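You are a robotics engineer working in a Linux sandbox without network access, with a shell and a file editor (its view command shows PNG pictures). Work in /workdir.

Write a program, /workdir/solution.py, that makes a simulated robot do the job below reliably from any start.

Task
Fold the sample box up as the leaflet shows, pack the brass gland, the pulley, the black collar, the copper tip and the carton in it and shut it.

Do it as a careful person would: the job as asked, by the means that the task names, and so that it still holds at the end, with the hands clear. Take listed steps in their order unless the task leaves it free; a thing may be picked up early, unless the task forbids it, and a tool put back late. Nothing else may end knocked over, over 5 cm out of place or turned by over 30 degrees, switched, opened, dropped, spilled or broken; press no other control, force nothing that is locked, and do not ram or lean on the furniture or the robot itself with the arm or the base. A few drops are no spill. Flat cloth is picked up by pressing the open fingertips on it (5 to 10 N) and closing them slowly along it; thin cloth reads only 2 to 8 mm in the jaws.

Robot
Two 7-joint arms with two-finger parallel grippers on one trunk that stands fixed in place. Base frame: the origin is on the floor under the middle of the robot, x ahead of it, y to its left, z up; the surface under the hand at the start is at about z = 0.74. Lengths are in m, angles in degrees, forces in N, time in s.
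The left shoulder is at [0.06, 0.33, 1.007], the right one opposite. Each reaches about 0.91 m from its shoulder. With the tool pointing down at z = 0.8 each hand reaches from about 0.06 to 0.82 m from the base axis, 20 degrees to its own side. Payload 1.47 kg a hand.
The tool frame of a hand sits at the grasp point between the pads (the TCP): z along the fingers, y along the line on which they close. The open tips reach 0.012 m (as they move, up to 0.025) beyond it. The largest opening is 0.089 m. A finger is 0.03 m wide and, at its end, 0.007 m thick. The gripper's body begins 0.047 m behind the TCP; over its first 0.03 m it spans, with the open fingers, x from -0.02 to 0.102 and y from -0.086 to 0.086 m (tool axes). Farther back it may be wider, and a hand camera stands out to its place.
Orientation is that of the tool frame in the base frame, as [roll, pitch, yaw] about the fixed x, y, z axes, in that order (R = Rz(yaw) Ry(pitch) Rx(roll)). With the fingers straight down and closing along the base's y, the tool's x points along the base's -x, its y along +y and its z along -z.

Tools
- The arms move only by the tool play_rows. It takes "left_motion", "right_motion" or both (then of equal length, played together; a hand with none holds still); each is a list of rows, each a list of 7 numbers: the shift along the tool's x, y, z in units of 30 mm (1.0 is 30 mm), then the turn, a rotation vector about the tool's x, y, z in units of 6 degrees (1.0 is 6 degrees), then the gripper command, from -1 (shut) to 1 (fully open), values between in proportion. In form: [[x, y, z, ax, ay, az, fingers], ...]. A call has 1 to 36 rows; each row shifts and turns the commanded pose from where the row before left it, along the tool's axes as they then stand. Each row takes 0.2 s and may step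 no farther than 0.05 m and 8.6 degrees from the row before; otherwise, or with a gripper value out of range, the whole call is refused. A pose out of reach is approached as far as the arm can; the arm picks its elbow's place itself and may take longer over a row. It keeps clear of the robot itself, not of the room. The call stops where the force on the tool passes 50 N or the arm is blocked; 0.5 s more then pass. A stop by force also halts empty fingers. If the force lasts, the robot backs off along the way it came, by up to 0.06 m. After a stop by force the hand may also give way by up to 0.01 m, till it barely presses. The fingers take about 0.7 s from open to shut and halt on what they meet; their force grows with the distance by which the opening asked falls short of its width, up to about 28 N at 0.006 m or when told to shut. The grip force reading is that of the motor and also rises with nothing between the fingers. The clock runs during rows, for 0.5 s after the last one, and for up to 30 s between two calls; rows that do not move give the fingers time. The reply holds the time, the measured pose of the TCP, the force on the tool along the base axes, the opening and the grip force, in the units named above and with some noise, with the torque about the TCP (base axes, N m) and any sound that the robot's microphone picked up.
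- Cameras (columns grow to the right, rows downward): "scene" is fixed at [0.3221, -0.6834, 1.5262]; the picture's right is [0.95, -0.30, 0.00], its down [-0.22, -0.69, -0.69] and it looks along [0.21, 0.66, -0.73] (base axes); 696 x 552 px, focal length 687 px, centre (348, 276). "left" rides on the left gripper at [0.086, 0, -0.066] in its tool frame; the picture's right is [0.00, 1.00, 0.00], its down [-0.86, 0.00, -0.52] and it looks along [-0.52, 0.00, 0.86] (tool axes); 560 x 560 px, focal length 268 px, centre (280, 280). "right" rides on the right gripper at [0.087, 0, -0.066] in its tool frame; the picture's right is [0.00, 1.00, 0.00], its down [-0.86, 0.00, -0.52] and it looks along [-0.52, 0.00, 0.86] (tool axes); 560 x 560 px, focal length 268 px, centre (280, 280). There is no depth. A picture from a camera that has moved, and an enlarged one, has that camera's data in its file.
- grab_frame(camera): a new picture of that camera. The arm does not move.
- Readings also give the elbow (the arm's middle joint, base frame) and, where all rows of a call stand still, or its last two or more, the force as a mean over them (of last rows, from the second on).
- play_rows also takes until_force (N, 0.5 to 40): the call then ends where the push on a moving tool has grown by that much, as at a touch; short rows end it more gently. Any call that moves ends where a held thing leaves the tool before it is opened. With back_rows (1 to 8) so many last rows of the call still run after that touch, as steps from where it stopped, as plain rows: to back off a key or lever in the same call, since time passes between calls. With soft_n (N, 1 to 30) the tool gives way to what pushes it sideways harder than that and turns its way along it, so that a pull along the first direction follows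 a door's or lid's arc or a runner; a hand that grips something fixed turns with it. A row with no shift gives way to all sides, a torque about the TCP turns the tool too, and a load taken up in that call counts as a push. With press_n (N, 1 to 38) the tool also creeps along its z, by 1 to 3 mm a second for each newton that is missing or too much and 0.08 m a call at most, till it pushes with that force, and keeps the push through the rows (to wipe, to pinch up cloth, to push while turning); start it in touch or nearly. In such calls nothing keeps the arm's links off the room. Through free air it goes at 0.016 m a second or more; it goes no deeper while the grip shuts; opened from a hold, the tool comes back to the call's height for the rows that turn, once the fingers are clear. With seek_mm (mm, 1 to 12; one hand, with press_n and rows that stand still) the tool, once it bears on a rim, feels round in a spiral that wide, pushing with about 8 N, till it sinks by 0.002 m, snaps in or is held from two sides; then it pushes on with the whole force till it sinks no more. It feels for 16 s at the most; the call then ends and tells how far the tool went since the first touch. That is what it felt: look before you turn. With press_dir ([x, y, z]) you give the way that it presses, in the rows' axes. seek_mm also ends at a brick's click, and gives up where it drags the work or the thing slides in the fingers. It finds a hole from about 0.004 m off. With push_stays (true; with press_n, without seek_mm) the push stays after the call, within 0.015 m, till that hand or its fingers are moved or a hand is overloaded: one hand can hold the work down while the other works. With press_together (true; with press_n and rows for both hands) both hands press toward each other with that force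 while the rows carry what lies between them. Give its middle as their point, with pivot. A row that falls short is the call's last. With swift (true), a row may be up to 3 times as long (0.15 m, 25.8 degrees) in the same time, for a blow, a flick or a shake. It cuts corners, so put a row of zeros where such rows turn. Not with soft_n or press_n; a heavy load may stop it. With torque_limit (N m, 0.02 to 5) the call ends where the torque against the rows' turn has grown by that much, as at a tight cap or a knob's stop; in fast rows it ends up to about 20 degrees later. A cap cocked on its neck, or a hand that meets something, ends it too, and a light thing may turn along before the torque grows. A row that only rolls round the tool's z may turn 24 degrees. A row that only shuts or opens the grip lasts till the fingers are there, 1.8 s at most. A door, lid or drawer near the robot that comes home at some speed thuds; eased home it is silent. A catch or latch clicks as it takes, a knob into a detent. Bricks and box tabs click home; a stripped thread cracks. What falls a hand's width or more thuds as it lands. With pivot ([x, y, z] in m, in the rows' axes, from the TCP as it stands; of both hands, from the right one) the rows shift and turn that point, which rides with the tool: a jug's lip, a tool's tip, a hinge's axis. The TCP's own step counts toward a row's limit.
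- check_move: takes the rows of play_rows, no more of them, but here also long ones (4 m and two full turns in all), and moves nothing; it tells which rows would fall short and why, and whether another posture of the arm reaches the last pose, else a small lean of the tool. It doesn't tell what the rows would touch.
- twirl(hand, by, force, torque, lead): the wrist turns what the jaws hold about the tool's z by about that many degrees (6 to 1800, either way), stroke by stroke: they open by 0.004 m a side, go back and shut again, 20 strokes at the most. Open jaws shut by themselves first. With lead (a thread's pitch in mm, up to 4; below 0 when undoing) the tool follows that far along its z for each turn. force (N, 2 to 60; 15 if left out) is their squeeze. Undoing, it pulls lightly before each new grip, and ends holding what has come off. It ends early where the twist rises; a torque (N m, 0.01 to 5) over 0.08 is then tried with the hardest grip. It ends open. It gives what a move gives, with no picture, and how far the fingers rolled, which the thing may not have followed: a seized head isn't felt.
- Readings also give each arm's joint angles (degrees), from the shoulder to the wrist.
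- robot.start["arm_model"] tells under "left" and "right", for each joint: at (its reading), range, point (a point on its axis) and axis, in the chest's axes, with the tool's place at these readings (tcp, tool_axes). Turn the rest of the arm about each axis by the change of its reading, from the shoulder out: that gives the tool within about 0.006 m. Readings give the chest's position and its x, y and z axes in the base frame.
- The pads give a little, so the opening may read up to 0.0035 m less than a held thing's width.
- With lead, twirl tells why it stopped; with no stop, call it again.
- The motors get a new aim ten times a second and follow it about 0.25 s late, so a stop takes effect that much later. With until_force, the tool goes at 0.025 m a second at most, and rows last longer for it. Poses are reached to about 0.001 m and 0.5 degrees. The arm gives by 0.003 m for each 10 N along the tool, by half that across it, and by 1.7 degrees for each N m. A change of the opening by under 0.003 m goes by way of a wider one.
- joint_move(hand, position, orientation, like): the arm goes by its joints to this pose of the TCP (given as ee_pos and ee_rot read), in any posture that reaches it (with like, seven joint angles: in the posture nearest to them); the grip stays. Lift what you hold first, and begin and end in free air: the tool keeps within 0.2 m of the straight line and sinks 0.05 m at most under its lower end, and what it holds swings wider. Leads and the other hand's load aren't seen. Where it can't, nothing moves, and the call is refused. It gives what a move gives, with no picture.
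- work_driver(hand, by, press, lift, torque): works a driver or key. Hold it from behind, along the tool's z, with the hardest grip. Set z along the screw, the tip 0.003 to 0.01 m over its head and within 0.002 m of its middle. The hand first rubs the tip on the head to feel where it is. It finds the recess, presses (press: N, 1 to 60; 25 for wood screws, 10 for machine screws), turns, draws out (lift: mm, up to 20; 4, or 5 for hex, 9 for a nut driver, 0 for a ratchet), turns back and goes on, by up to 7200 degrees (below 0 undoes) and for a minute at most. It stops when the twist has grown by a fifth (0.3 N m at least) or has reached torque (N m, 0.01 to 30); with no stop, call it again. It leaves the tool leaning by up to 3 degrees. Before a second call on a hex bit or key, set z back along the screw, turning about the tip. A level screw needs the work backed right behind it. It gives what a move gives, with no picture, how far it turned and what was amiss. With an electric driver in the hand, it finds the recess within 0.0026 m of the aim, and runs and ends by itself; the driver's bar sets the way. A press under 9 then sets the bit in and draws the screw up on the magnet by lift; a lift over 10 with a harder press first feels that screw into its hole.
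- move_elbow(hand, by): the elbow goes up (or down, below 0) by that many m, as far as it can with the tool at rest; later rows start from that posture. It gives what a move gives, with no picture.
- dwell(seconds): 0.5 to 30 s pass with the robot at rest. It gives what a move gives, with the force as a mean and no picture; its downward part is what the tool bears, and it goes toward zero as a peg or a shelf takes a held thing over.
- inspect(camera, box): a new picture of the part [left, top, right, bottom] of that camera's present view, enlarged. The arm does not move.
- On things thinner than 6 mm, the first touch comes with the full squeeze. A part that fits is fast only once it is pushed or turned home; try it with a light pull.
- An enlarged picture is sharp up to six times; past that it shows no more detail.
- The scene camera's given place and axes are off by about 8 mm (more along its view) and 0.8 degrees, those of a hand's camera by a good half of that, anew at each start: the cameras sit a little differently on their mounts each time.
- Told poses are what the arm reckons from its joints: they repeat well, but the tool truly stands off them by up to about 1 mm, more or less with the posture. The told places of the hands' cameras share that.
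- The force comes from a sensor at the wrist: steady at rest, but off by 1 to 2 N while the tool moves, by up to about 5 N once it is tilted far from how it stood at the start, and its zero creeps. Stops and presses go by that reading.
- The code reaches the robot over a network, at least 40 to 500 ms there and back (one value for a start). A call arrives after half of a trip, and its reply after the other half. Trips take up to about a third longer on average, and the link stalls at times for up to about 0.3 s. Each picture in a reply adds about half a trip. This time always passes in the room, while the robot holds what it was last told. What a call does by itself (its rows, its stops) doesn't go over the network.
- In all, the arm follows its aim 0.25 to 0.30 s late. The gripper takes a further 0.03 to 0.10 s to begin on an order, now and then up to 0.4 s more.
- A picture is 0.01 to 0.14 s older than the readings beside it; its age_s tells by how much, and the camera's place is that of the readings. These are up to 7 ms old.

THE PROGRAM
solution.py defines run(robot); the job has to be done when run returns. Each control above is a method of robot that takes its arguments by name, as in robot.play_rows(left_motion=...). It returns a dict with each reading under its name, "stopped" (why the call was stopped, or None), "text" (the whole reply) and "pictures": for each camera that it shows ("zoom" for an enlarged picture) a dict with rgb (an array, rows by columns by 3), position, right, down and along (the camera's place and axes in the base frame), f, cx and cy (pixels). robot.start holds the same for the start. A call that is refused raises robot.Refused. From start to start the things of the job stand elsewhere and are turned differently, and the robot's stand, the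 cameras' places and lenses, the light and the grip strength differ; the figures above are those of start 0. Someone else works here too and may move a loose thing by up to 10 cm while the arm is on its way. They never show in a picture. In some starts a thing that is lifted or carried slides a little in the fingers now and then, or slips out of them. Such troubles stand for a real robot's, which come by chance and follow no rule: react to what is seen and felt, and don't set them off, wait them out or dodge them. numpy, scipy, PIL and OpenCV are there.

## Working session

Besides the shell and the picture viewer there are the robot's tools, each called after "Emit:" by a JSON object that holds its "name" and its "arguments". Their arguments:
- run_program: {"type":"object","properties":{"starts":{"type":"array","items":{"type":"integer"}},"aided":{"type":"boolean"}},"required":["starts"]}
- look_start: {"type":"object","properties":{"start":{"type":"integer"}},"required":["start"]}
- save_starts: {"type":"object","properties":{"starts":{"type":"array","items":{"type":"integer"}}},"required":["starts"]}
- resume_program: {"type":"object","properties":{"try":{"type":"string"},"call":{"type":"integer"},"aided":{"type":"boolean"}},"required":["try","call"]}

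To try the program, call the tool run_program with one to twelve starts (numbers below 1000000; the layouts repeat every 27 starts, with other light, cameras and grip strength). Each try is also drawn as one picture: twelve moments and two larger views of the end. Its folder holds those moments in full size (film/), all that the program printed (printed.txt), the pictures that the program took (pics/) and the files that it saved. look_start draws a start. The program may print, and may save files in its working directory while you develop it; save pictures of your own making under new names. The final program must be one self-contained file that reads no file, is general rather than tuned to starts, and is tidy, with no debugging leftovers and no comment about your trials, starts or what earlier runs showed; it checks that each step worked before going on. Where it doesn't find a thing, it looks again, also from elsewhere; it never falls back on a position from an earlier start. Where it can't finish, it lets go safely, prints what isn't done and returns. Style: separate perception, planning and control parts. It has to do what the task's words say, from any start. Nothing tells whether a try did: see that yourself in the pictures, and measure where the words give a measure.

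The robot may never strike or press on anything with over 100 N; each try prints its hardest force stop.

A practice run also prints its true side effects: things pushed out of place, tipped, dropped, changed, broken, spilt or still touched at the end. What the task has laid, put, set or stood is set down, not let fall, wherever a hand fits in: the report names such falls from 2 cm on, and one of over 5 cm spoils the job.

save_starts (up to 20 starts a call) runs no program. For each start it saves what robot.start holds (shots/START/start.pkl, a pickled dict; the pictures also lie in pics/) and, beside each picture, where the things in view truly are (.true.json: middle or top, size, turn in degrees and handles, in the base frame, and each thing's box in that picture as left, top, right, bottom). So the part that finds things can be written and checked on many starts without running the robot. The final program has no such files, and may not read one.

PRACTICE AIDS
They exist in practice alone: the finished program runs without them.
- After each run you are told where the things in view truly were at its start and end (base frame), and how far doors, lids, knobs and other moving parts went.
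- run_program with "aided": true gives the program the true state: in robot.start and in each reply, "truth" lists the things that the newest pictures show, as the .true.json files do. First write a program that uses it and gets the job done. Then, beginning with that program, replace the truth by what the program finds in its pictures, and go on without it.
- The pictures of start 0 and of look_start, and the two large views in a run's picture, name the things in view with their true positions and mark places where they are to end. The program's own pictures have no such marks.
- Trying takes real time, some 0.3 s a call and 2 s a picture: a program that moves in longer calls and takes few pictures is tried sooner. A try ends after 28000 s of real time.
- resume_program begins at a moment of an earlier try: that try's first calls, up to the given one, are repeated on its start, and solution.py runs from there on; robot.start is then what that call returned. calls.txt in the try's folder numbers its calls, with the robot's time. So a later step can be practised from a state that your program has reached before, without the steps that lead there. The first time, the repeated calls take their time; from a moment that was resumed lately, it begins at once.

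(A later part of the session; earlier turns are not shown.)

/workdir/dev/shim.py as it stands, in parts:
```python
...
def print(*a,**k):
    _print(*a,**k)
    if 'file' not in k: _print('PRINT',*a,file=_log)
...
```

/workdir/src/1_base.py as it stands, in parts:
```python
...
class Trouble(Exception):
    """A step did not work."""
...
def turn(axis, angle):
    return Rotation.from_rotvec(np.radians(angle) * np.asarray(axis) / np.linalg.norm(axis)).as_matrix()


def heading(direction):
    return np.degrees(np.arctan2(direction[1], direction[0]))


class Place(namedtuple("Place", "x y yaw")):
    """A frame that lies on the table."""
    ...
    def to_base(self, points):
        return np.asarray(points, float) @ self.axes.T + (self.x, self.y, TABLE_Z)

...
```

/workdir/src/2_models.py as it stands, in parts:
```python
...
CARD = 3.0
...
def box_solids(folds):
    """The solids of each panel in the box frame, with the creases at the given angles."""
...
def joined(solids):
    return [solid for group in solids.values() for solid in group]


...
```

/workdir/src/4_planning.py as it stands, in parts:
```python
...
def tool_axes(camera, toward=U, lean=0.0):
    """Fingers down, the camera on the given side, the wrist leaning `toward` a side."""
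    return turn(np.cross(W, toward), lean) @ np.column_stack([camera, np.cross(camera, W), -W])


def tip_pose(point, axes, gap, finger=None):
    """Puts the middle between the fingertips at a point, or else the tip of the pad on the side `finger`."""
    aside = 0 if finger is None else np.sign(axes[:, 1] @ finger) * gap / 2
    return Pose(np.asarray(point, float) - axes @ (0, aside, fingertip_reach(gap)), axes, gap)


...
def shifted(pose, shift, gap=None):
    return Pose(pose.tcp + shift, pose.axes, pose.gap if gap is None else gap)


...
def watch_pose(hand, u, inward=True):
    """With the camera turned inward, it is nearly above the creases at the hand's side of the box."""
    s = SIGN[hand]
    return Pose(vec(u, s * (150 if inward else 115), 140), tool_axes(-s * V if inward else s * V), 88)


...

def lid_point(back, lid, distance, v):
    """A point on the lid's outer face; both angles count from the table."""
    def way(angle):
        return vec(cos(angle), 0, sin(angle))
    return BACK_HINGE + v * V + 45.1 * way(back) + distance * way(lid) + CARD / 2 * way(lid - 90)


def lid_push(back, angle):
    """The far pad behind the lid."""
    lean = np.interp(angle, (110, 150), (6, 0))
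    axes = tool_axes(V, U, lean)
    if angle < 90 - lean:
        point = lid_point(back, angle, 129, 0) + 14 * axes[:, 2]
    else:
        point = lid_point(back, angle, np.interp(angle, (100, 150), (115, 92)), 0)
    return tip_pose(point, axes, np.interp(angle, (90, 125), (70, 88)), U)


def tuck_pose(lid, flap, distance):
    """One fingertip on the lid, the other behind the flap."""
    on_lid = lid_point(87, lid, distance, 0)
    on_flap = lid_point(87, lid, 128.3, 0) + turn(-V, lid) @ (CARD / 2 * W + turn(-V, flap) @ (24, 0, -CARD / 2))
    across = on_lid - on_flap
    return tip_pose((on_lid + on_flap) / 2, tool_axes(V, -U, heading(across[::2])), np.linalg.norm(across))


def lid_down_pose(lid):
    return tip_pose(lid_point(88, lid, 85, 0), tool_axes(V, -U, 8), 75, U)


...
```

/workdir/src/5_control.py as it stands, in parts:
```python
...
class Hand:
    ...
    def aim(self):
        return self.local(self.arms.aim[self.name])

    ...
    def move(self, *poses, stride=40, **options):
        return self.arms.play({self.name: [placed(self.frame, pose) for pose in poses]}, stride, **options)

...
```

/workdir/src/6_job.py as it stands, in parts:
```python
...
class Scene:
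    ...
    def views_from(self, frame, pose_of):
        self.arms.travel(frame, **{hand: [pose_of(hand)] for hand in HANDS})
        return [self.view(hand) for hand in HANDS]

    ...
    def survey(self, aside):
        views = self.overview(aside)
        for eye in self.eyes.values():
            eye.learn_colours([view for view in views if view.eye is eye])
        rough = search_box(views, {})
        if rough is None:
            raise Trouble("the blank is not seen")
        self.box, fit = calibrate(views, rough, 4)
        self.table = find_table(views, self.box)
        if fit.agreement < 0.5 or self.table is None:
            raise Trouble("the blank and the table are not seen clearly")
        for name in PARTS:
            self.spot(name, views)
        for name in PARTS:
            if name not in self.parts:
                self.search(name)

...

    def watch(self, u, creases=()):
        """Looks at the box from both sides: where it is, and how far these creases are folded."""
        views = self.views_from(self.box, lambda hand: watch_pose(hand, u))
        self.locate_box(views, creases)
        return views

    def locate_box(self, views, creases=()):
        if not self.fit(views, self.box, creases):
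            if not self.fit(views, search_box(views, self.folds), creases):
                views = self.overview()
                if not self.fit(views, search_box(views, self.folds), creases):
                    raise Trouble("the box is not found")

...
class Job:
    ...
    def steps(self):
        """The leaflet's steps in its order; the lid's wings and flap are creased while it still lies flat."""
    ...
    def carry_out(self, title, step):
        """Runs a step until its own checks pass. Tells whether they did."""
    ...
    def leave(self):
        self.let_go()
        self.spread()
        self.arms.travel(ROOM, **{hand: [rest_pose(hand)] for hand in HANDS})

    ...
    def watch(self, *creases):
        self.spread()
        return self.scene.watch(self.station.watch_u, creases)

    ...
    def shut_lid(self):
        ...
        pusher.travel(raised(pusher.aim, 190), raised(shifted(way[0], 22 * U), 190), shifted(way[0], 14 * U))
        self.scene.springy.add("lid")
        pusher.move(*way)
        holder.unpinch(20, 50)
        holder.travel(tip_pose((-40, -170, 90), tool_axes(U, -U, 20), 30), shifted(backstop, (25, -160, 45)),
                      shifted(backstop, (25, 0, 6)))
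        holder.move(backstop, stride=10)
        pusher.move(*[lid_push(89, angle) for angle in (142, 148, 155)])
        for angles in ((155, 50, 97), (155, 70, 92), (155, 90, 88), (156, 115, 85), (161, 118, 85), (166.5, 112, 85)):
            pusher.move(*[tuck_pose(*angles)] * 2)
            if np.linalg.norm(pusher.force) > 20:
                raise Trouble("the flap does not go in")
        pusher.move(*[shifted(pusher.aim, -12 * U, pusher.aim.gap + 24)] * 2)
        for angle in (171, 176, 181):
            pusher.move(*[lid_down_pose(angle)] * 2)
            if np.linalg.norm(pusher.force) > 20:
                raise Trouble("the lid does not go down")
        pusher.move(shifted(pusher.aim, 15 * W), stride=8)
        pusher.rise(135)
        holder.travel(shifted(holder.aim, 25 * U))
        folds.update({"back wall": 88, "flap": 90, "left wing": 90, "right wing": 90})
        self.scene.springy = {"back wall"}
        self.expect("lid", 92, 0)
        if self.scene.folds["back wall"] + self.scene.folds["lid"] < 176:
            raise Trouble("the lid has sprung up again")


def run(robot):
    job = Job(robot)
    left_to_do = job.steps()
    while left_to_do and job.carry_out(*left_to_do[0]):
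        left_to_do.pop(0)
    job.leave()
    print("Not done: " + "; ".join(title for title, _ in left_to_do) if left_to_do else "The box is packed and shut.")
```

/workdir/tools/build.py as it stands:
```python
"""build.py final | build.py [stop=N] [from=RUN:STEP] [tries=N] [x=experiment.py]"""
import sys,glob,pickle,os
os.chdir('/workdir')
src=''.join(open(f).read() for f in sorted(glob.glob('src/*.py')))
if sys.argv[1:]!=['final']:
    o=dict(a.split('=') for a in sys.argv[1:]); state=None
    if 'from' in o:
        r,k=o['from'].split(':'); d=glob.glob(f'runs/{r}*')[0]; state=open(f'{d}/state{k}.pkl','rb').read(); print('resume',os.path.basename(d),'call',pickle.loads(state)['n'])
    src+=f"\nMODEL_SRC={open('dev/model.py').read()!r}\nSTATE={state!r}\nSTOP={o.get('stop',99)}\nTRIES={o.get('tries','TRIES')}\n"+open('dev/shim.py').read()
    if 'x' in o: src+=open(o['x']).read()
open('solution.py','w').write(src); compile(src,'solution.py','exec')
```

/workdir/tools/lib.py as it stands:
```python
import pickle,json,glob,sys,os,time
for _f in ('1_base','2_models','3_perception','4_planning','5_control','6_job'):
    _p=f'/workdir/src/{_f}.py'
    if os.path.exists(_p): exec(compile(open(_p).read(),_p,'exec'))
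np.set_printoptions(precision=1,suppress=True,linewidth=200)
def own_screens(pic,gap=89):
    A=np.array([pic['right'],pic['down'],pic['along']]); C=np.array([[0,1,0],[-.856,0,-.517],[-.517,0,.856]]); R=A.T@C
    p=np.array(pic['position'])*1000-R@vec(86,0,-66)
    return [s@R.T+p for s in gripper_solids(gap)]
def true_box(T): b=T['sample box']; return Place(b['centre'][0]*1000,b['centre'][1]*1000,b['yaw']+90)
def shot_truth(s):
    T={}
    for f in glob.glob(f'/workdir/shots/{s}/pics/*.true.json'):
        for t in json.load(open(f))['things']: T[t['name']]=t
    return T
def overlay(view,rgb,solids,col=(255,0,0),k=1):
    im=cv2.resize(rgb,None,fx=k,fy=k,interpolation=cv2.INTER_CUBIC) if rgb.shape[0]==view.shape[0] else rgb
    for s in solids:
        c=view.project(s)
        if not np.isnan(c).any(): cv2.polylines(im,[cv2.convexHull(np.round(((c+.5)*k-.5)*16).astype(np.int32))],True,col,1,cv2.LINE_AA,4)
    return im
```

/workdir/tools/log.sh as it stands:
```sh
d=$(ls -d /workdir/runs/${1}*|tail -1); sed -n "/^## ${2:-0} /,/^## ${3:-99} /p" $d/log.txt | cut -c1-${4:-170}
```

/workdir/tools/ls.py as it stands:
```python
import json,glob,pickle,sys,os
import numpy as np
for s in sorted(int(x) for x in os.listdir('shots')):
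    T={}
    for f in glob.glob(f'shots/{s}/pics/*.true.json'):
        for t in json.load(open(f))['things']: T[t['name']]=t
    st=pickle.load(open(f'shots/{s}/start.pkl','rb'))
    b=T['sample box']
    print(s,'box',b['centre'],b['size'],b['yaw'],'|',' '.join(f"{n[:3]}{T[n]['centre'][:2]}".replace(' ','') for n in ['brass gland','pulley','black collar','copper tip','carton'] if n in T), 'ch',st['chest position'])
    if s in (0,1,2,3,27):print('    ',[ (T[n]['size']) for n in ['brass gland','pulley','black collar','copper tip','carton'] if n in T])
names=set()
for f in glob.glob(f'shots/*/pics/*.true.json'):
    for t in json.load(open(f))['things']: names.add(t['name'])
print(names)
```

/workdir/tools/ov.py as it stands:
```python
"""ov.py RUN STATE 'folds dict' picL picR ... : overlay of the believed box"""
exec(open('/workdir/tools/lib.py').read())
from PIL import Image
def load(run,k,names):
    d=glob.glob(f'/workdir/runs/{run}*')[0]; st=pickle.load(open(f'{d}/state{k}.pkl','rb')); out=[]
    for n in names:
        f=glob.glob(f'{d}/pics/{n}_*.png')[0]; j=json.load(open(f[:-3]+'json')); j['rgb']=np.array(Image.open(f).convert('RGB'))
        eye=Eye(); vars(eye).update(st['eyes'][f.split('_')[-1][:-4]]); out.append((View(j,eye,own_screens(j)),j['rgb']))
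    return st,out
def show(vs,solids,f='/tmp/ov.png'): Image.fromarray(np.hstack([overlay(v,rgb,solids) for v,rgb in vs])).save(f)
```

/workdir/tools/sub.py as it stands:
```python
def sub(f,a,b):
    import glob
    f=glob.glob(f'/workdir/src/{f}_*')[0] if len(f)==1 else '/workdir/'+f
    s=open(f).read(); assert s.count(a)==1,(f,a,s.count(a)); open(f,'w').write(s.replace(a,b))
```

```bash
cd /workdir && python3 - <<'E'
exec(open('/workdir/tools/sub.py').read())
sub('4','''def tuck_pose(lid, flap, distance):
    """One fingertip on the lid, the other behind the flap."""
    on_lid = lid_point(87, lid, distance, 0)
    on_flap = lid_point(87, lid, 128.3, 0) + turn(-V, lid) @ (CARD / 2 * W + turn(-V, flap) @ (24, 0, -CARD / 2))
    across = on_lid - on_flap
    return tip_pose((on_lid + on_flap) / 2, tool_axes(V, -U, heading(across[::2])), np.linalg.norm(across))


def lid_down_pose(lid):
    return tip_pose(lid_point(88, lid, 85, 0), tool_axes(V, -U, 8), 75, U)
''','''def tuck_pose(lid, flap, along_lid, along_flap):
    """One fingertip on the lid, the other behind the flap."""
    on_lid = lid_point(87, lid, along_lid)
    on_flap = lid_point(87, lid, 128.3) + turn(-V, lid) @ (CARD / 2 * W + turn(-V, flap) @ (along_flap, 0, -CARD / 2))
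    across = on_lid - on_flap
    return tip_pose((on_lid + on_flap) / 2, tool_axes(V, -U, heading(across[::2])), np.linalg.norm(across))


def tuck_poses():
    """The flap is bent in and led behind the front wall; then one fingertip alone takes the lid down."""
    tuck = [(155, 50, 97, 24), (155, 70, 92, 24), (155, 90, 88, 24), (156, 110, 85, 24), (161, 112, 85, 24),
            (165, 110, 85, 22), (168, 106, 85, 20)]
    down = [(168.5, 14, 50), (169, 12, 56), (170, 10, 63), (171, 8, 72), (174, 8, 75), (178, 8, 75), (183, 8, 75)]
    return [tuck_pose(*values) for values in tuck] + [
        tip_pose(lid_point(87, lid, 85), tool_axes(V, -U, lean), gap, U) for lid, lean, gap in down]
''')
sub('4','''def lid_point(back, lid, distance, v):''','''def lid_point(back, lid, distance):''')
sub('4','''BACK_HINGE + v * V + 45.1''','''BACK_HINGE + 45.1''')
sub('4','''lid_point(back, angle, 129, 0)''','''lid_point(back, angle, 129)''')
sub('4','''np.interp(angle, (100, 150), (115, 92)), 0)''','''np.interp(angle, (100, 150), (115, 92)))''')
sub('6','''        for angles in ((155, 50, 97), (155, 70, 92), (155, 90, 88), (156, 115, 85), (161, 118, 85), (166.5, 112, 85)):
            pusher.move(*[tuck_pose(*angles)] * 2)
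            if np.linalg.norm(pusher.force) > 20:
                raise Trouble("the flap does not go in")
        pusher.move(*[shifted(pusher.aim, -12 * U, pusher.aim.gap + 24)] * 2)
        for angle in (171, 176, 181):
            pusher.move(*[lid_down_pose(angle)] * 2)
            if np.linalg.norm(pusher.force) > 20:
                raise Trouble("the lid does not go down")
''','''        for pose in tuck_poses():
            pusher.move(pose, pose)
            if np.linalg.norm(pusher.force) > 20:
                raise Trouble("the lid does not go down")
''')
sub('6','''            raise Trouble("the blank and the table are not seen clearly")
''','''            raise Trouble("the blank and the table are not seen clearly")
        self.parts = {}
''')
E
python3 tools/build.py from=057:18 tries=1
```

```text
resume 057_start11 call 363
```

Emit:
{"name": "resume_program", "arguments": {"try": "057_start11", "call": 363, "aided": true}}

```text
start 11: the program ran to its end; ended at 732 s after 46 calls; force stops 0; side effects: none; picture: runs/058_start11/film.png
truly, at the start (base frame, m): sample box middle [0.503, 0.021, 0.741], turned -101.0 degrees; brass gland middle [0.526, 0.219, 0.753], turned -54.0 degrees; sample box inside top [0.505, 0.021, 0.743], turned -101.0 degrees; pulley middle [0.592, 0.441, 0.75], turned -177.0 degrees; black collar middle [0.609, 0.279, 0.749], turned 46.0 degrees; copper tip middle [0.416, -0.266, 0.755], turned 46.0 degrees; carton middle [0.558, -0.275, 0.751], turned 36.0 degrees; sample box right side middle [0.483, -0.086, 0.741], turned to 0.0 degrees (shut 90.0, open 0.0); sample box right front ear middle [0.39, -0.069, 0.741], turned to -0.0 degrees (shut 90.0, open 0.0); sample box right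 back ear middle [0.572, -0.103, 0.741], turned to 0.0 degrees (shut 90.0, open 0.0); sample box left front ear middle [0.43, 0.146, 0.741], turned to -0.0 degrees (shut 90.0, open 0.0); sample box left side middle [0.523, 0.128, 0.741], turned to 0.0 degrees (shut 90.0, open 0.0); sample box front wall middle [0.413, 0.038, 0.741], turned to -0.0 degrees (shut 90.0, open 0.0); sample box wall top middle [0.387, 0.043, 0.741], turned to -0.0 degrees (shut 90.0, open 0.0); sample box inner wall middle [0.362, 0.047, 0.741], turned to 0.0 degrees (shut 90.0, open 0.0); sample box back wall middle [0.593, 0.004, 0.741], turned to -0.0 degrees (shut 90.0, open 0.0)
truly, at the end (base frame, m): sample box left side middle [0.37, 0.107, 0.764], turned to 89.7 degrees (shut 90.0, open 0.0); sample box left lid wing middle [0.375, 0.103, 0.766], turned to 89.1 degrees (shut 90.0, open 0.0); sample box left front ear middle [0.304, 0.078, 0.764], turned to 89.6 degrees (shut 90.0, open 0.0); sample box right side middle [0.371, -0.066, 0.764], turned to 89.8 degrees (shut 90.0, open 0.0); sample box left back ear middle [0.436, 0.082, 0.764], turned to 89.6 degrees (shut 90.0, open 0.0); sample box right lid wing middle [0.376, -0.062, 0.766], turned to 89.1 degrees (shut 90.0, open 0.0); sample box wall top middle [0.304, 0.02, 0.787], turned to 82.6 degrees (shut 90.0, open 0.0); sample box lid middle [0.377, 0.021, 0.783], turned to 95.6 degrees (shut 90.0, open 0.0); sample box inner wall middle [0.308, 0.02, 0.765], turned to 96.4 degrees (shut 90.0, open 0.0); sample box front wall middle [0.301, 0.02, 0.764], turned to 89.4 degrees (shut 90.0, open 0.0); sample box lid flap middle [0.312, 0.02, 0.762], turned to 84.0 degrees (shut 90.0, open 0.0); sample box back wall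 middle [0.44, 0.021, 0.764], turned to 87.4 degrees (shut 90.0, open 0.0)
truly, parts that move: sample box right side turns from 90 (shut) to 0 (open) degrees: 0 at the start, 0 to 90.1 on the way, 89.8 at the end; sample box right front ear turns from 90 (shut) to 0 (open) degrees: -0 at the start, -0 to 89.6 on the way, 89.6 at the end; sample box right back ear turns from 90 (shut) to 0 (open) degrees: 0 at the start, 0 to 92.8 on the way, 89.4 at the end; sample box left front ear turns from 90 (shut) to 0 (open) degrees: -0 at the start, -0 to 89.6 on the way, 89.6 at the end; sample box left side turns from 90 (shut) to 0 (open) degrees: 0 at the start, 0 to 89.7 on the way, 89.7 at the end; sample box front wall turns from 90 (shut) to 0 (open) degrees: -0 at the start, -0 to 89.4 on the way, 89.4 at the end; sample box wall top turns from 90 (shut) to 0 (open) degrees: -0 at the start, -0 to 83 on the way, 82.6 at the end; sample box inner wall turns from 90 (shut) to 0 (open) degrees: 0 at the start, 0 to 96.4 on the way, 96.4 at the end
shut the lid: the lid has sprung up again
FAILED at 18 shut the lid
```

```bash
cd /workdir && sh tools/log.sh 058 18 99 170 | sed -n 12,60p
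```

```text
375 685s R(-60,-87,70)g20.2    box(-0,-1;-0.2)  
376 688s R(112,-10,26)g69.8 F(-0,-1,1)   bw=91 box(-0,-1;-0.2)  
377 690s R(87,-10,20)g69.8    box(-0,-1;-0.2)  
378 691s L(-57,0,87)g87.5   l=63 box(1,-1;-0.0)  
379 692s L(-41,0,90)g51.5   lf=55 box(1,-1;-0.0)  
380 693s L(-37,0,86)g51.5   bw=88 lf=67 l=67 box(1,-0;-0.0)  
381 694s L(-32,0,83)g51.5 F(-1,0,1)   bw=86 lf=78 l=70 box(1,-0;-0.0)  
382 695s L(-28,0,78)g44.3 F(-3,0,1)   bw=84 lf=98 l=72 rbe=90 lbe=89 box(1,-1;-0.0)  
383 696s L(-30,-0,70)g44.3 F(-3,-1,1)   lf=100 l=76 box(1,-1;-0.0)  
384 697s L(-32,0,65)g45.4 F(-3,0,2)   bw=86 l=78 box(1,-1;-0.0)  
385 698s L(-33,0,60)g45.4 F(-4,1,2)   lf=97 l=81 box(1,-1;-0.0)  
386 700s L(-35,-0,59)g50.4 F(1,1,2)   lf=92 box(-0,-1;-0.0)  
387 701s L(-39,-1,59)g56.9 F(1,-0,2)    box(-0,-1;-0.0)  
388 702s L(-43,0,57)g62.6   l=83 box(-0,-1;-0.0)  
389 703s L(-47,-0,57)g72.4 F(1,0,2)    box(-0,-1;-0.0)  
390 704s L(-50,0,51)g72.0   lf=90 l=88 box(-0,-1;-0.0)  
391 705s L(-50,0,45)g72.0 F(-0,0,2)   lf=88 l=91 box(-0,-1;-0.0)  
392 706s L(-50,0,38)g72.0 F(-1,0,2)   lf=84 l=96 box(-0,-1;-0.0)  
393 707s L(-50,1,52)g72.0    box(-0,-1;-0.0)  
394 708s L(-51,0,134)g72.0    box(-0,-1;-0.2)  
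395 709s R(112,-10,20)g69.8    box(-0,-1;-0.0)  
396 712s L(-51,130,135)g72.0 R(112,-129,135)g69.8    box(-0,-1;-0.1)  
397 718s L(0,150,126)g85.0 R(0,-149,127)g86.0    box(-0,-1;-0.1)  
   FIT True n394 a0.85 [368.7  20.9   0.6] {'back wall': 88, 'lid': 76}  box(1,-1;-0.4)
PRINT shut the lid: the lid has sprung up again
400 720s L(3,150,151)g85.0    box(1,-1;-0.4)  
401 721s R(-0,-149,150)g86.0    box(1,-1;-0.4)  
402 723s L(2,150,150)g85.0 R(-0,-149,150)g86.0    box(1,-1;-0.4)  
403 724s L(-1,150,126)g85.0 R(0,-150,127)g86.0    box(1,-1;-0.4)  
   FIT True n392 a0.86 [368.8  20.9   0.6] {'back wall': 88, 'lid': 75}  box(1,-1;-0.4)
PRINT FAILED at 18 shut the lid
406 726s L(-0,150,150)g85.0    box(1,-1;-0.4)  
407 727s R(0,-150,150)g86.0    box(1,-1;-0.4)  
408 728s L(-0,150,149)g85.0 R(0,-150,150)g86.0    box(1,-1;-0.4)  
409 732s L(-36,309,180)g60.1 R(-42,-350,180)g60.1    box(1,-1;-0.4)  
```

```bash
cd /workdir && ls runs/058*/pics runs/058*/film; python3 - <<'E'
exec(open('/workdir/tools/ov.py').read())
fs=sorted(glob.glob('runs/058*/pics/*.png')); n=[os.path.basename(f).split('_')[0] for f in fs][2:4]; print(n)
st,vs=load('058',18,n)
folds={**st['folds'],'back wall':87,'lid':95,'flap':84}
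show(vs,[Place(369.7,20.2,0.1).to_base(s) for s in joined(box_solids(folds))])
E
```

```text
runs/058_start11/film:
00_488s.png
01_515s.png
02_515s.png
03_545s.png
04_575s.png
05_606s.png
06_606s.png
07_639s.png
08_674s.png
09_709s.png
10_709s.png
11_732s.png

runs/058_start11/pics:
417_right.json
417_right.png
420_left.json
420_left.png
421_right.json
421_right.png
454_left.json
454_left.png
455_right.json
455_right.png
460_left.json
460_left.png
461_right.json
461_right.png
['421', '454']
```

View /tmp/ov.png

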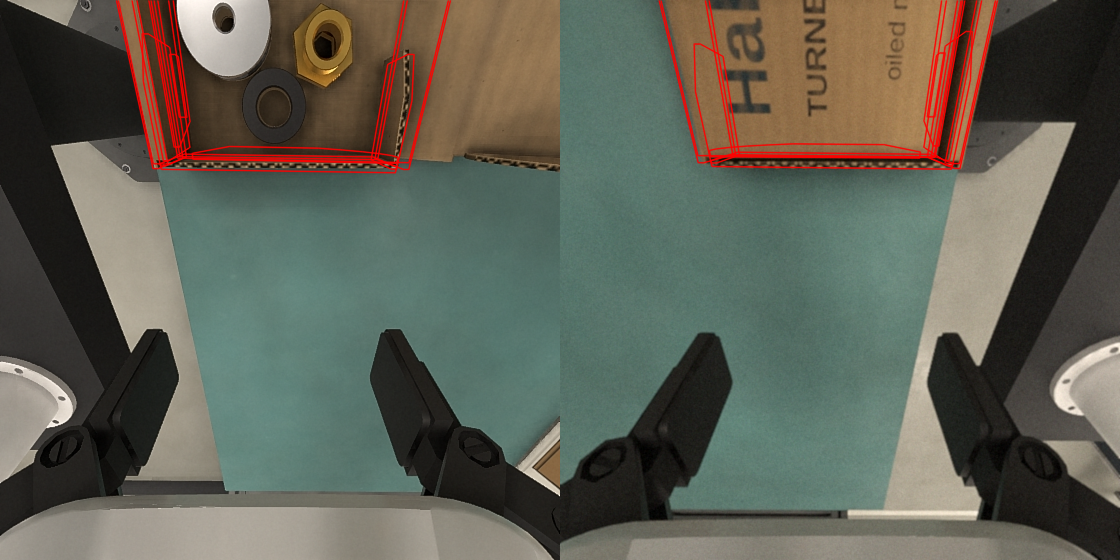

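```bash
cd /workdir && python3 - <<'E'
exec(open('/workdir/tools/sub.py').read())
sub('6','''    def watch(self, u, creases=()):
        """Looks at the box from both sides: where it is, and how far these creases are folded."""
        views = self.views_from(self.box, lambda hand: watch_pose(hand, u))
        self.locate_box(views, creases)
        return views
''','''    def watch(self, u, creases=()):
        """Looks at the box from both sides: where it is, and how far these creases are folded."""
        inward = "lid" not in self.folds
        self.locate_box(self.views_from(self.box, lambda hand: watch_pose(hand, u, inward)), creases)
''')
sub('6','''        return self.scene.watch(self.station.watch_u, creases)''','''        self.scene.watch(self.station.watch_u, creases)''')
sub('6','''def run(robot):
    job = Job(robot)
    left_to_do = job.steps()
    while left_to_do and job.carry_out(*left_to_do[0]):
        left_to_do.pop(0)
    job.leave()
''','''def run(robot):
    job = Job(robot)
    left_to_do = job.steps()
    while left_to_do and job.carry_out(*left_to_do[0]):
        left_to_do.pop(0)
    job.carry_out("take the hands clear", job.leave)
''')
E
python3 tools/build.py; python3 tools/ls.py | head -30
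```

```text
0 box [0.448, 0.136, 0.741] [0.173, 0.138, 0.003] -84.0 | bra[0.527,0.443] pul[0.398,0.519] bla[0.461,0.326] cop[0.464,-0.158] car[0.54,-0.308] ch [0.0, -0.0, 1.0069]
     [[0.037, 0.032, 0.026], [0.048, 0.048, 0.02], [0.038, 0.038, 0.018], [0.028, 0.028, 0.03], [0.058, 0.036, 0.022]]
1 box [0.51, -0.099, 0.741] [0.173, 0.138, 0.003] -90.0 | bra[0.443,0.336] pul[0.676,0.123] bla[0.464,0.218] cop[0.675,-0.295] car[0.54,-0.379] ch [-0.0001, 0.0001, 1.0069]
     [[0.037, 0.032, 0.026], [0.048, 0.048, 0.02], [0.038, 0.038, 0.018], [0.028, 0.028, 0.03], [0.058, 0.036, 0.022]]
2 box [0.517, 0.013, 0.741] [0.173, 0.138, 0.003] -73.0 | bra[0.287,0.233] pul[0.32,0.313] bla[0.419,0.203] cop[0.546,-0.398] car[0.326,-0.368] ch [0.0002, 0.0001, 1.0068]
     [[0.037, 0.032, 0.026], [0.048, 0.048, 0.02], [0.038, 0.038, 0.018], [0.028, 0.028, 0.03], [0.058, 0.036, 0.022]]
3 box [0.571, -0.009, 0.741] [0.173, 0.138, 0.003] -44.0 | bra[0.427,0.153] pul[0.57,0.324] bla[0.434,0.267] cop[0.466,-0.241] car[0.491,-0.382] ch [-0.0001, 0.0, 1.007]
     [[0.037, 0.032, 0.026], [0.048, 0.048, 0.02], [0.038, 0.038, 0.018], [0.028, 0.028, 0.03], [0.058, 0.036, 0.022]]
4 box [0.53, -0.056, 0.741] [0.173, 0.138, 0.003] -99.0 | bra[0.538,0.11] pul[0.399,0.075] bla[0.574,0.18] cop[0.633,-0.357] car[0.491,-0.388] ch [-0.0001, -0.0001, 1.0071]
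5 box [0.537, 0.089, 0.741] [0.173, 0.138, 0.003] -72.0 | bra[0.499,0.387] pul[0.597,0.345] bla[0.52,0.469] cop[0.587,-0.172] car[0.523,-0.134] ch [0.0, -0.0, 1.0071]
6 box [0.576, 0.095, 0.741] [0.173, 0.138, 0.003] -116.0 | bra[0.592,0.48] pul[0.667,0.413] bla[0.51,0.449] cop[0.617,-0.111] car[0.53,-0.196] ch [-0.0, 0.0001, 1.007]
7 box [0.469, -0.138, 0.741] [0.173, 0.138, 0.003] -81.0 | bra[0.486,0.208] pul[0.34,0.101] bla[0.608,0.232] cop[0.669,-0.291] car[0.428,-0.314] ch [-0.0001, -0.0001, 1.007]
8 box [0.499, -0.075, 0.741] [0.173, 0.138, 0.003] -72.0 | bra[0.608,0.189] pul[0.719,0.24] bla[0.434,0.157] cop[0.562,-0.314] car[0.704,-0.203] ch [-0.0, -0.0, 1.007]
9 box [0.595, 0.017, 0.741] [0.173, 0.138, 0.003] -58.0 | bra[0.461,0.175] pul[0.309,0.086] bla[0.554,0.241] cop[0.448,-0.405] car[0.343,-0.214] ch [0.0001, -0.0001, 1.0071]
10 box [0.534, 0.009, 0.741] [0.173, 0.138, 0.003] -63.0 | bra[0.562,0.24] pul[0.661,0.232] bla[0.624,0.313] cop[0.591,-0.231] car[0.44,-0.292] ch [0.0002, -0.0002, 1.007]
11 box [0.503, 0.021, 0.741] [0.173, 0.138, 0.003] -101.0 | bra[0.526,0.219] pul[0.592,0.441] bla[0.609,0.279] cop[0.416,-0.266] car[0.558,-0.275] ch [-0.0001, -0.0001, 1.007]
12 box [0.436, 0.088, 0.741] [0.173, 0.138, 0.003] -83.0 | bra[0.49,0.272] pul[0.32,0.292] bla[0.297,0.221] cop[0.415,-0.13] car[0.44,-0.298] ch [0.0001, 0.0001, 1.0071]
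13 box [0.599, -0.067, 0.741] [0.173, 0.138, 0.003] -73.0 | bra[0.643,0.357] pul[0.499,0.159] bla[0.394,0.138] cop[0.647,-0.228] car[0.46,-0.284] ch [-0.0001, -0.0001, 1.0071]
14 box [0.552, -0.09, 0.741] [0.173, 0.138, 0.003] -93.0 | bra[0.752,0.133] pul[0.466,0.223] bla[0.573,0.113] cop[0.573,-0.375] car[0.681,-0.414] ch [0.0001, 0.0001, 1.007]
15 box [0.569, -0.081, 0.741] [0.173, 0.138, 0.003] -68.0 | bra[0.564,0.169] pul[0.579,0.268] bla[0.738,0.188] cop[0.72,-0.325] car[0.613,-0.263] ch [-0.0001, 0.0001, 1.0069]
16 box [0.56, 0.078, 0.741] [0.173, 0.138, 0.003] -71.0 | bra[0.459,0.259] pul[0.364,0.223] bla[0.605,0.258] cop[0.393,-0.137] car[0.495,-0.163] ch [-0.0002, 0.0001, 1.0071]
17 box [0.554, 0.112, 0.741] [0.173, 0.138, 0.003] 85.0 | bra[0.532,0.376] pul[0.519,0.296] bla[0.793,0.331] cop[0.527,-0.159] car[0.646,-0.045] ch [0.0003, -0.0, 1.007]
18 box [0.612, 0.128, 0.741] [0.173, 0.138, 0.003] -39.0 | bra[0.439,0.363] pul[0.42,0.189] bla[0.652,0.464] cop[0.434,-0.066] car[0.348,0.047] ch [-0.0, 0.0001, 1.0069]
19 box [0.413, -0.075, 0.741] [0.173, 0.138, 0.003] -55.0 | bra[0.544,0.276] pul[0.263,0.084] bla[0.326,0.204] cop[0.501,-0.362] car[0.403,-0.324] ch [0.0002, -0.0001, 1.0069]
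27 box [0.448, 0.136, 0.741] [0.173, 0.138, 0.003] -84.0 | bra[0.527,0.443] pul[0.398,0.518] bla[0.461,0.326] cop[0.463,-0.158] car[0.54,-0.308] ch [0.0, 0.0, 1.0069]
     [[0.037, 0.032, 0.026], [0.048, 0.048, 0.02], [0.038, 0.038, 0.018], [0.028, 0.028, 0.03], [0.058, 0.036, 0.022]]
28 box [0.51, -0.099, 0.741] [0.173, 0.138, 0.003] -90.0 | bra[0.443,0.336] pul[0.676,0.123] bla[0.464,0.218] cop[0.675,-0.295] car[0.54,-0.379] ch [0.0001, 0.0001, 1.007]
29 box [0.517, 0.013, 0.741] [0.173, 0.138, 0.003] -73.0 | bra[0.287,0.233] pul[0.32,0.313] bla[0.419,0.203] cop[0.546,-0.398] car[0.326,-0.368] ch [0.0001, 0.0002, 1.0071]
30 box [0.571, -0.009, 0.741] [0.173, 0.138, 0.003] -44.0 | bra[0.427,0.153] pul[0.57,0.324] bla[0.434,0.267] cop[0.466,-0.241] car[0.491,-0.382] ch [-0.0001, 0.0, 1.0071]
31 box [0.53, -0.056, 0.741] [0.173, 0.138, 0.003] -99.0 | bra[0.538,0.11] pul[0.399,0.075] bla[0.574,0.18] cop[0.633,-0.356] car[0.491,-0.388] ch [-0.0001, 0.0001, 1.007]
```

Emit:
{"name": "run_program", "arguments": {"starts": [0,1,2,3], "aided": true}}

```text
start 0: the program ran to its end; ended at 445 s after 212 calls; force stops 1, the hardest at 50 N; side effects: none; picture: runs/059_start0/film.png
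truly, at the start (base frame, m): sample box middle [0.448, 0.136, 0.741], turned -84.0 degrees; brass gland middle [0.527, 0.443, 0.753], turned -139.0 degrees; sample box inside top [0.449, 0.137, 0.743], turned -84.0 degrees; pulley middle [0.398, 0.519, 0.75], turned -86.0 degrees; black collar middle [0.461, 0.326, 0.749], turned 138.0 degrees; copper tip middle [0.464, -0.158, 0.755], turned -115.0 degrees; carton middle [0.54, -0.308, 0.751], turned -103.0 degrees; sample box right front ear middle [0.366, 0.018, 0.741], turned to -0.0 degrees (shut 90.0, open 0.0); sample box right side middle [0.46, 0.028, 0.741], turned to 0.0 degrees (shut 90.0, open 0.0); sample box front wall middle [0.356, 0.126, 0.741], turned to -0.0 degrees (shut 90.0, open 0.0); sample box wall top middle [0.331, 0.124, 0.741], turned to -0.0 degrees (shut 90.0, open 0.0); sample box inner wall middle [0.305, 0.121, 0.741], turned to -0.0 degrees (shut 90.0, open 0.0); sample box right back ear middle [0.55, 0.038, 0.741], turned to 0.0 degrees (shut 90.0, open 0.0); sample box left side middle [0.436, 0.245, 0.741], turned to 0.0 degrees (shut 90.0, open 0.0); sample box left back ear middle [0.526, 0.255, 0.741], turned to 0.0 degrees (shut 90.0, open 0.0); sample box back wall middle [0.539, 0.146, 0.741], turned to -0.0 degrees (shut 90.0, open 0.0)
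truly, at the end (base frame, m): sample box middle [0.434, 0.187, 0.742], turned -88.0 degrees; brass gland middle [0.527, 0.443, 0.753], turned -139.0 degrees; pulley middle [0.398, 0.519, 0.75], turned -86.0 degrees; black collar middle [0.353, 0.427, 0.749], turned 137.0 degrees; copper tip middle [0.464, -0.158, 0.755], turned -115.0 degrees; carton middle [0.54, -0.308, 0.751], turned -103.0 degrees; sample box left front ear middle [0.368, 0.249, 0.77], turned to 94.0 degrees (shut 90.0, open 0.0); sample box left side middle [0.431, 0.279, 0.764], turned to 76.5 degrees (shut 90.0, open 0.0); sample box inner wall middle [0.334, 0.184, 0.785], turned to 77.0 degrees (shut 90.0, open 0.0); sample box wall top middle [0.322, 0.183, 0.764], turned to 22.9 degrees (shut 90.0, open 0.0); sample box front wall middle [0.345, 0.184, 0.752], turned to 26.6 degrees (shut 90.0, open 0.0); sample box left back ear middle [0.496, 0.257, 0.769], turned to 93.6 degrees (shut 90.0, open 0.0); sample box back wall middle [0.526, 0.191, 0.742], turned to 0.0 degrees (shut 90.0, open 0.0); sample box right side middle [0.437, 0.095, 0.764], turned to 76.2 degrees (shut 90.0, open 0.0); sample box right back ear middle [0.501, 0.123, 0.769], turned to 93.6 degrees (shut 90.0, open 0.0); sample box left lid wing middle [0.611, 0.293, 0.742], turned to 0.0 degrees (shut 90.0, open 0.0)
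truly, parts that move: sample box right front ear turns from 90 (shut) to 0 (open) degrees: -0 at the start, -23.1 to 172 on the way, 93.6 at the end; sample box right side turns from 90 (shut) to 0 (open) degrees: 0 at the start, 0 to 145.3 on the way, 76.2 at the end; sample box front wall turns from 90 (shut) to 0 (open) degrees: -0 at the start, -0.2 to 94.7 on the way, 26.6 at the end; sample box wall top turns from 90 (shut) to 0 (open) degrees: -0 at the start, -0 to 43.4 on the way, 22.9 at the end; sample box inner wall turns from 90 (shut) to 0 (open) degrees: -0 at the start, -0 to 133.5 on the way, 77 at the end; sample box right back ear turns from 90 (shut) to 0 (open) degrees: 0 at the start, -23.1 to 172 on the way, 93.6 at the end; sample box left side turns from 90 (shut) to 0 (open) degrees: 0 at the start, -0.1 to 145.4 on the way, 76.5 at the end; sample box left back ear turns from 90 (shut) to 0 (open) degrees: 0 at the start, -23.6 to 172 on the way, 93.6 at the end
fold and lock the front wall: stopped in row 31 (right hand): the force on the tool passed its limit at 50 N (the readings are from after the stop); the commanded pose is now the measured one
fold and lock the front wall: the fingers hold 12.8 mm instead of 9 mm of card
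fold and lock the front wall: the fingers hold 0.0 mm instead of 9 mm of card
fold and lock the front wall: the fingers hold 0.0 mm instead of 3 mm of card
FAILED at 6 fold and lock the front wall

start 1: the program ran to its end; ended at 466 s after 216 calls; force stops 0; side effects: none; picture: runs/059_start1/film.png
truly, at the start (base frame, m): sample box middle [0.51, -0.099, 0.741], turned -90.0 degrees; brass gland middle [0.443, 0.336, 0.753], turned -175.0 degrees; sample box inside top [0.511, -0.099, 0.743], turned -90.0 degrees; pulley middle [0.676, 0.123, 0.75], turned 132.0 degrees; black collar middle [0.464, 0.218, 0.749], turned 91.0 degrees; copper tip middle [0.675, -0.295, 0.755], turned 127.0 degrees; carton middle [0.54, -0.379, 0.751], turned 135.0 degrees; sample box right front ear middle [0.416, -0.209, 0.741], turned to -0.0 degrees (shut 90.0, open 0.0); sample box front wall middle [0.418, -0.1, 0.741], turned to -0.0 degrees (shut 90.0, open 0.0); sample box right side middle [0.51, -0.208, 0.741], turned to 0.0 degrees (shut 90.0, open 0.0); sample box wall top middle [0.392, -0.1, 0.741], turned to -0.0 degrees (shut 90.0, open 0.0); sample box left front ear middle [0.415, 0.009, 0.741], turned to -0.0 degrees (shut 90.0, open 0.0); sample box inner wall middle [0.366, -0.1, 0.741], turned to 0.0 degrees (shut 90.0, open 0.0); sample box left side middle [0.509, 0.01, 0.741], turned to 0.0 degrees (shut 90.0, open 0.0); sample box right back ear middle [0.601, -0.208, 0.741], turned to 0.0 degrees (shut 90.0, open 0.0); sample box back wall middle [0.601, -0.099, 0.741], turned to -0.0 degrees (shut 90.0, open 0.0)
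truly, at the end (base frame, m): sample box middle [0.457, 0.012, 0.741], turned -87.0 degrees; brass gland middle [0.443, 0.336, 0.753], turned -175.0 degrees; sample box inside top [0.459, 0.012, 0.743], turned -87.0 degrees; pulley middle [0.654, 0.227, 0.75], turned 132.0 degrees; black collar middle [0.464, 0.218, 0.749], turned 91.0 degrees; copper tip middle [0.675, -0.295, 0.755], turned 127.0 degrees; carton middle [0.54, -0.379, 0.751], turned 135.0 degrees; sample box left side middle [0.453, 0.103, 0.764], turned to 76.3 degrees (shut 90.0, open 0.0); sample box left front ear middle [0.391, 0.073, 0.77], turned to 94.8 degrees (shut 90.0, open 0.0); sample box right front ear middle [0.397, -0.056, 0.77], turned to 94.3 degrees (shut 90.0, open 0.0); sample box right side middle [0.462, -0.08, 0.764], turned to 76.1 degrees (shut 90.0, open 0.0); sample box left back ear middle [0.518, 0.082, 0.769], turned to 93.9 degrees (shut 90.0, open 0.0); sample box inner wall middle [0.358, 0.007, 0.786], turned to 76.2 degrees (shut 90.0, open 0.0); sample box wall top middle [0.346, 0.006, 0.765], turned to 23.1 degrees (shut 90.0, open 0.0); sample box front wall middle [0.368, 0.007, 0.752], turned to 27.9 degrees (shut 90.0, open 0.0); sample box right back ear middle [0.525, -0.052, 0.769], turned to 93.6 degrees (shut 90.0, open 0.0)
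truly, parts that move: sample box right front ear turns from 90 (shut) to 0 (open) degrees: -0 at the start, -23.6 to 172 on the way, 94.3 at the end; sample box front wall turns from 90 (shut) to 0 (open) degrees: -0 at the start, -0.2 to 91.8 on the way, 27.9 at the end; sample box right side turns from 90 (shut) to 0 (open) degrees: 0 at the start, -0.1 to 145.5 on the way, 76.1 at the end; sample box wall top turns from 90 (shut) to 0 (open) degrees: -0 at the start, -0 to 43.1 on the way, 23.1 at the end; sample box left front ear turns from 90 (shut) to 0 (open) degrees: -0 at the start, -23.5 to 172 on the way, 94.8 at the end; sample box inner wall turns from 90 (shut) to 0 (open) degrees: 0 at the start, 0 to 131.2 on the way, 76.2 at the end; sample box left side turns from 90 (shut) to 0 (open) degrees: 0 at the start, -0.1 to 145.4 on the way, 76.3 at the end; sample box right back ear turns from 90 (shut) to 0 (open) degrees: 0 at the start, -23.6 to 172 on the way, 93.6 at the end
fold and lock the front wall: the fingers hold 13.3 mm instead of 9 mm of card
fold and lock the front wall: the fingers hold 31.2 mm instead of 9 mm of card
fold and lock the front wall: the fingers hold 0.0 mm instead of 9 mm of card
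fold and lock the front wall: the fingers hold 0.0 mm instead of 3 mm of card
FAILED at 6 fold and lock the front wall

start 2: the program ran to its end; ended at 492 s after 243 calls; force stops 1, the hardest at 52 N; side effects: none; picture: runs/059_start2/film.png
truly, at the start (base frame, m): sample box middle [0.517, 0.013, 0.741], turned -73.0 degrees; brass gland middle [0.287, 0.233, 0.753], turned -8.0 degrees; sample box inside top [0.518, 0.013, 0.743], turned -73.0 degrees; pulley middle [0.32, 0.313, 0.75], turned 102.0 degrees; black collar middle [0.419, 0.203, 0.749], turned -40.0 degrees; copper tip middle [0.546, -0.398, 0.755], turned -26.0 degrees; carton middle [0.326, -0.368, 0.751], turned 86.0 degrees; sample box right front ear middle [0.459, -0.119, 0.741], turned to -0.0 degrees (shut 90.0, open 0.0); sample box left side middle [0.484, 0.117, 0.741], turned to 0.0 degrees (shut 90.0, open 0.0); sample box left front ear middle [0.394, 0.089, 0.741], turned to -0.0 degrees (shut 90.0, open 0.0); sample box right side middle [0.549, -0.092, 0.741], turned to 0.0 degrees (shut 90.0, open 0.0); sample box inner wall middle [0.38, -0.029, 0.741], turned to 0.0 degrees (shut 90.0, open 0.0); sample box wall top middle [0.404, -0.022, 0.741], turned to -0.0 degrees (shut 90.0, open 0.0); sample box front wall middle [0.429, -0.014, 0.741], turned to -0.0 degrees (shut 90.0, open 0.0); sample box left back ear middle [0.572, 0.144, 0.741], turned to 0.0 degrees (shut 90.0, open 0.0); sample box right back ear middle [0.636, -0.065, 0.741], turned to 0.0 degrees (shut 90.0, open 0.0)
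truly, at the end (base frame, m): sample box middle [0.415, 0.067, 0.742], turned -86.0 degrees; brass gland middle [0.282, 0.406, 0.753], turned -8.0 degrees; sample box inside top [0.416, 0.067, 0.743], turned -86.0 degrees; pulley middle [0.32, 0.313, 0.75], turned 102.0 degrees; black collar middle [0.421, 0.296, 0.749], turned -36.0 degrees; copper tip middle [0.546, -0.398, 0.755], turned -26.0 degrees; carton middle [0.326, -0.368, 0.751], turned 86.0 degrees; sample box left side middle [0.408, 0.158, 0.764], turned to 76.5 degrees (shut 90.0, open 0.0); sample box left front ear middle [0.346, 0.126, 0.77], turned to 93.2 degrees (shut 90.0, open 0.0); sample box left back ear middle [0.474, 0.139, 0.769], turned to 93.0 degrees (shut 90.0, open 0.0); sample box inner wall middle [0.309, 0.059, 0.781], turned to 75.0 degrees (shut 90.0, open 0.0); sample box wall top middle [0.301, 0.058, 0.759], turned to 23.6 degrees (shut 90.0, open 0.0); sample box front wall middle [0.324, 0.06, 0.749], turned to 19.6 degrees (shut 90.0, open 0.0); sample box left lid wing middle [0.588, 0.179, 0.742], turned to 0.0 degrees (shut 90.0, open 0.0); sample box right side middle [0.421, -0.025, 0.764], turned to 76.0 degrees (shut 90.0, open 0.0); sample box back wall middle [0.506, 0.074, 0.742], turned to 0.0 degrees (shut 90.0, open 0.0)
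truly, parts that move: sample box right front ear turns from 90 (shut) to 0 (open) degrees: -0 at the start, -23.9 to 172 on the way, 92.8 at the end; sample box left side turns from 90 (shut) to 0 (open) degrees: 0 at the start, -0.1 to 145.4 on the way, 76.5 at the end; sample box left front ear turns from 90 (shut) to 0 (open) degrees: -0 at the start, -23.6 to 172 on the way, 93.2 at the end; sample box right side turns from 90 (shut) to 0 (open) degrees: 0 at the start, -0.1 to 145.6 on the way, 76 at the end; sample box inner wall turns from 90 (shut) to 0 (open) degrees: 0 at the start, 0 to 130 on the way, 75 at the end; sample box wall top turns from 90 (shut) to 0 (open) degrees: -0 at the start, -0 to 48.5 on the way, 23.6 at the end; sample box front wall turns from 90 (shut) to 0 (open) degrees: -0 at the start, -0.2 to 94.7 on the way, 19.6 at the end; sample box left back ear turns from 90 (shut) to 0 (open) degrees: 0 at the start, -23.5 to 172 on the way, 93 at the end
make room to fold: the black collar is not in the fingers
fold and lock the front wall: stopped in row 30 (right hand): the force on the tool passed its limit at 52 N (the readings are from after the stop); the commanded pose is now the measured one
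fold and lock the front wall: the fingers hold 11.5 mm instead of 9 mm of card
fold and lock the front wall: the fingers hold 32.0 mm instead of 9 mm of card
fold and lock the front wall: the fingers hold 0.0 mm instead of 9 mm of card
FAILED at 6 fold and lock the front wall

start 3: the program ran to its end; ended at 476 s after 222 calls; force stops 0; side effects: none; picture: runs/059_start3/film.png
truly, at the start (base frame, m): sample box middle [0.571, -0.009, 0.741], turned -44.0 degrees; brass gland middle [0.427, 0.153, 0.753], turned -115.0 degrees; sample box inside top [0.573, -0.008, 0.743], turned -44.0 degrees; pulley middle [0.57, 0.324, 0.75], turned -88.0 degrees; black collar middle [0.434, 0.267, 0.749], turned 167.0 degrees; copper tip middle [0.466, -0.241, 0.755], turned 148.0 degrees; carton middle [0.491, -0.382, 0.751], turned -104.0 degrees; sample box left lid wing middle [0.626, 0.19, 0.741], turned to 0.0 degrees (shut 90.0, open 0.0); sample box left back ear middle [0.557, 0.132, 0.741], turned to 0.0 degrees (shut 90.0, open 0.0); sample box inner wall middle [0.472, -0.112, 0.741], turned to 0.0 degrees (shut 90.0, open 0.0); sample box lid middle [0.695, 0.119, 0.741], turned to 0.0 degrees (shut 90.0, open 0.0); sample box lid flap middle [0.752, 0.178, 0.741], turned to 0.0 degrees (shut 90.0, open 0.0); sample box wall top middle [0.49, -0.094, 0.741], turned to -0.0 degrees (shut 90.0, open 0.0); sample box right front ear middle [0.584, -0.153, 0.741], turned to -0.0 degrees (shut 90.0, open 0.0); sample box front wall middle [0.508, -0.075, 0.741], turned to -0.0 degrees (shut 90.0, open 0.0); sample box back wall middle [0.635, 0.057, 0.741], turned to -0.0 degrees (shut 90.0, open 0.0)
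truly, at the end (base frame, m): sample box middle [0.465, 0.069, 0.742], turned -85.0 degrees; brass gland middle [0.391, 0.353, 0.753], turned -116.0 degrees; sample box inside top [0.466, 0.069, 0.743], turned -85.0 degrees; pulley middle [0.57, 0.324, 0.75], turned -88.0 degrees; black collar middle [0.419, 0.25, 0.749], turned 169.0 degrees; copper tip middle [0.466, -0.241, 0.755], turned 148.0 degrees; carton middle [0.491, -0.382, 0.751], turned -104.0 degrees; sample box left front ear middle [0.396, 0.128, 0.77], turned to 94.1 degrees (shut 90.0, open 0.0); sample box left side middle [0.457, 0.161, 0.764], turned to 76.6 degrees (shut 90.0, open 0.0); sample box inner wall middle [0.356, 0.061, 0.779], turned to 78.6 degrees (shut 90.0, open 0.0); sample box left back ear middle [0.523, 0.141, 0.769], turned to 94.0 degrees (shut 90.0, open 0.0); sample box wall top middle [0.35, 0.06, 0.756], turned to 17.8 degrees (shut 90.0, open 0.0); sample box front wall middle [0.374, 0.062, 0.748], turned to 16.4 degrees (shut 90.0, open 0.0); sample box right front ear middle [0.407, 0.0, 0.771], turned to 94.7 degrees (shut 90.0, open 0.0); sample box right side middle [0.472, -0.023, 0.763], turned to 75.0 degrees (shut 90.0, open 0.0); sample box back wall middle [0.556, 0.077, 0.742], turned to 0.0 degrees (shut 90.0, open 0.0)
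truly, parts that move: sample box left lid wing turns from 90 (shut) to 0 (open) degrees: 0 at the start, 0 to 0 on the way, 0 at the end; sample box left back ear turns from 90 (shut) to 0 (open) degrees: 0 at the start, -24.9 to 172 on the way, 94 at the end; sample box inner wall turns from 90 (shut) to 0 (open) degrees: 0 at the start, 0 to 136.5 on the way, 78.6 at the end; sample box lid turns from 90 (shut) to 0 (open) degrees: 0 at the start, 0 to 0 on the way, 0 at the end; sample box lid flap turns from 90 (shut) to 0 (open) degrees: 0 at the start, 0 to 0 on the way, 0 at the end; sample box wall top turns from 90 (shut) to 0 (open) degrees: -0 at the start, -0 to 39.9 on the way, 17.8 at the end; sample box right front ear turns from 90 (shut) to 0 (open) degrees: -0 at the start, -22.4 to 172 on the way, 94.7 at the end; sample box front wall turns from 90 (shut) to 0 (open) degrees: -0 at the start, -0.2 to 91.9 on the way, 16.4 at the end
fold and lock the front wall: the fingers hold 15.1 mm instead of 9 mm of card
fold and lock the front wall: the fingers hold 0.0 mm instead of 9 mm of card
fold and lock the front wall: the fingers hold 0.0 mm instead of 3 mm of card
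fold and lock the front wall: the fingers hold 0.0 mm instead of 9 mm of card
FAILED at 6 fold and lock the front wall
```

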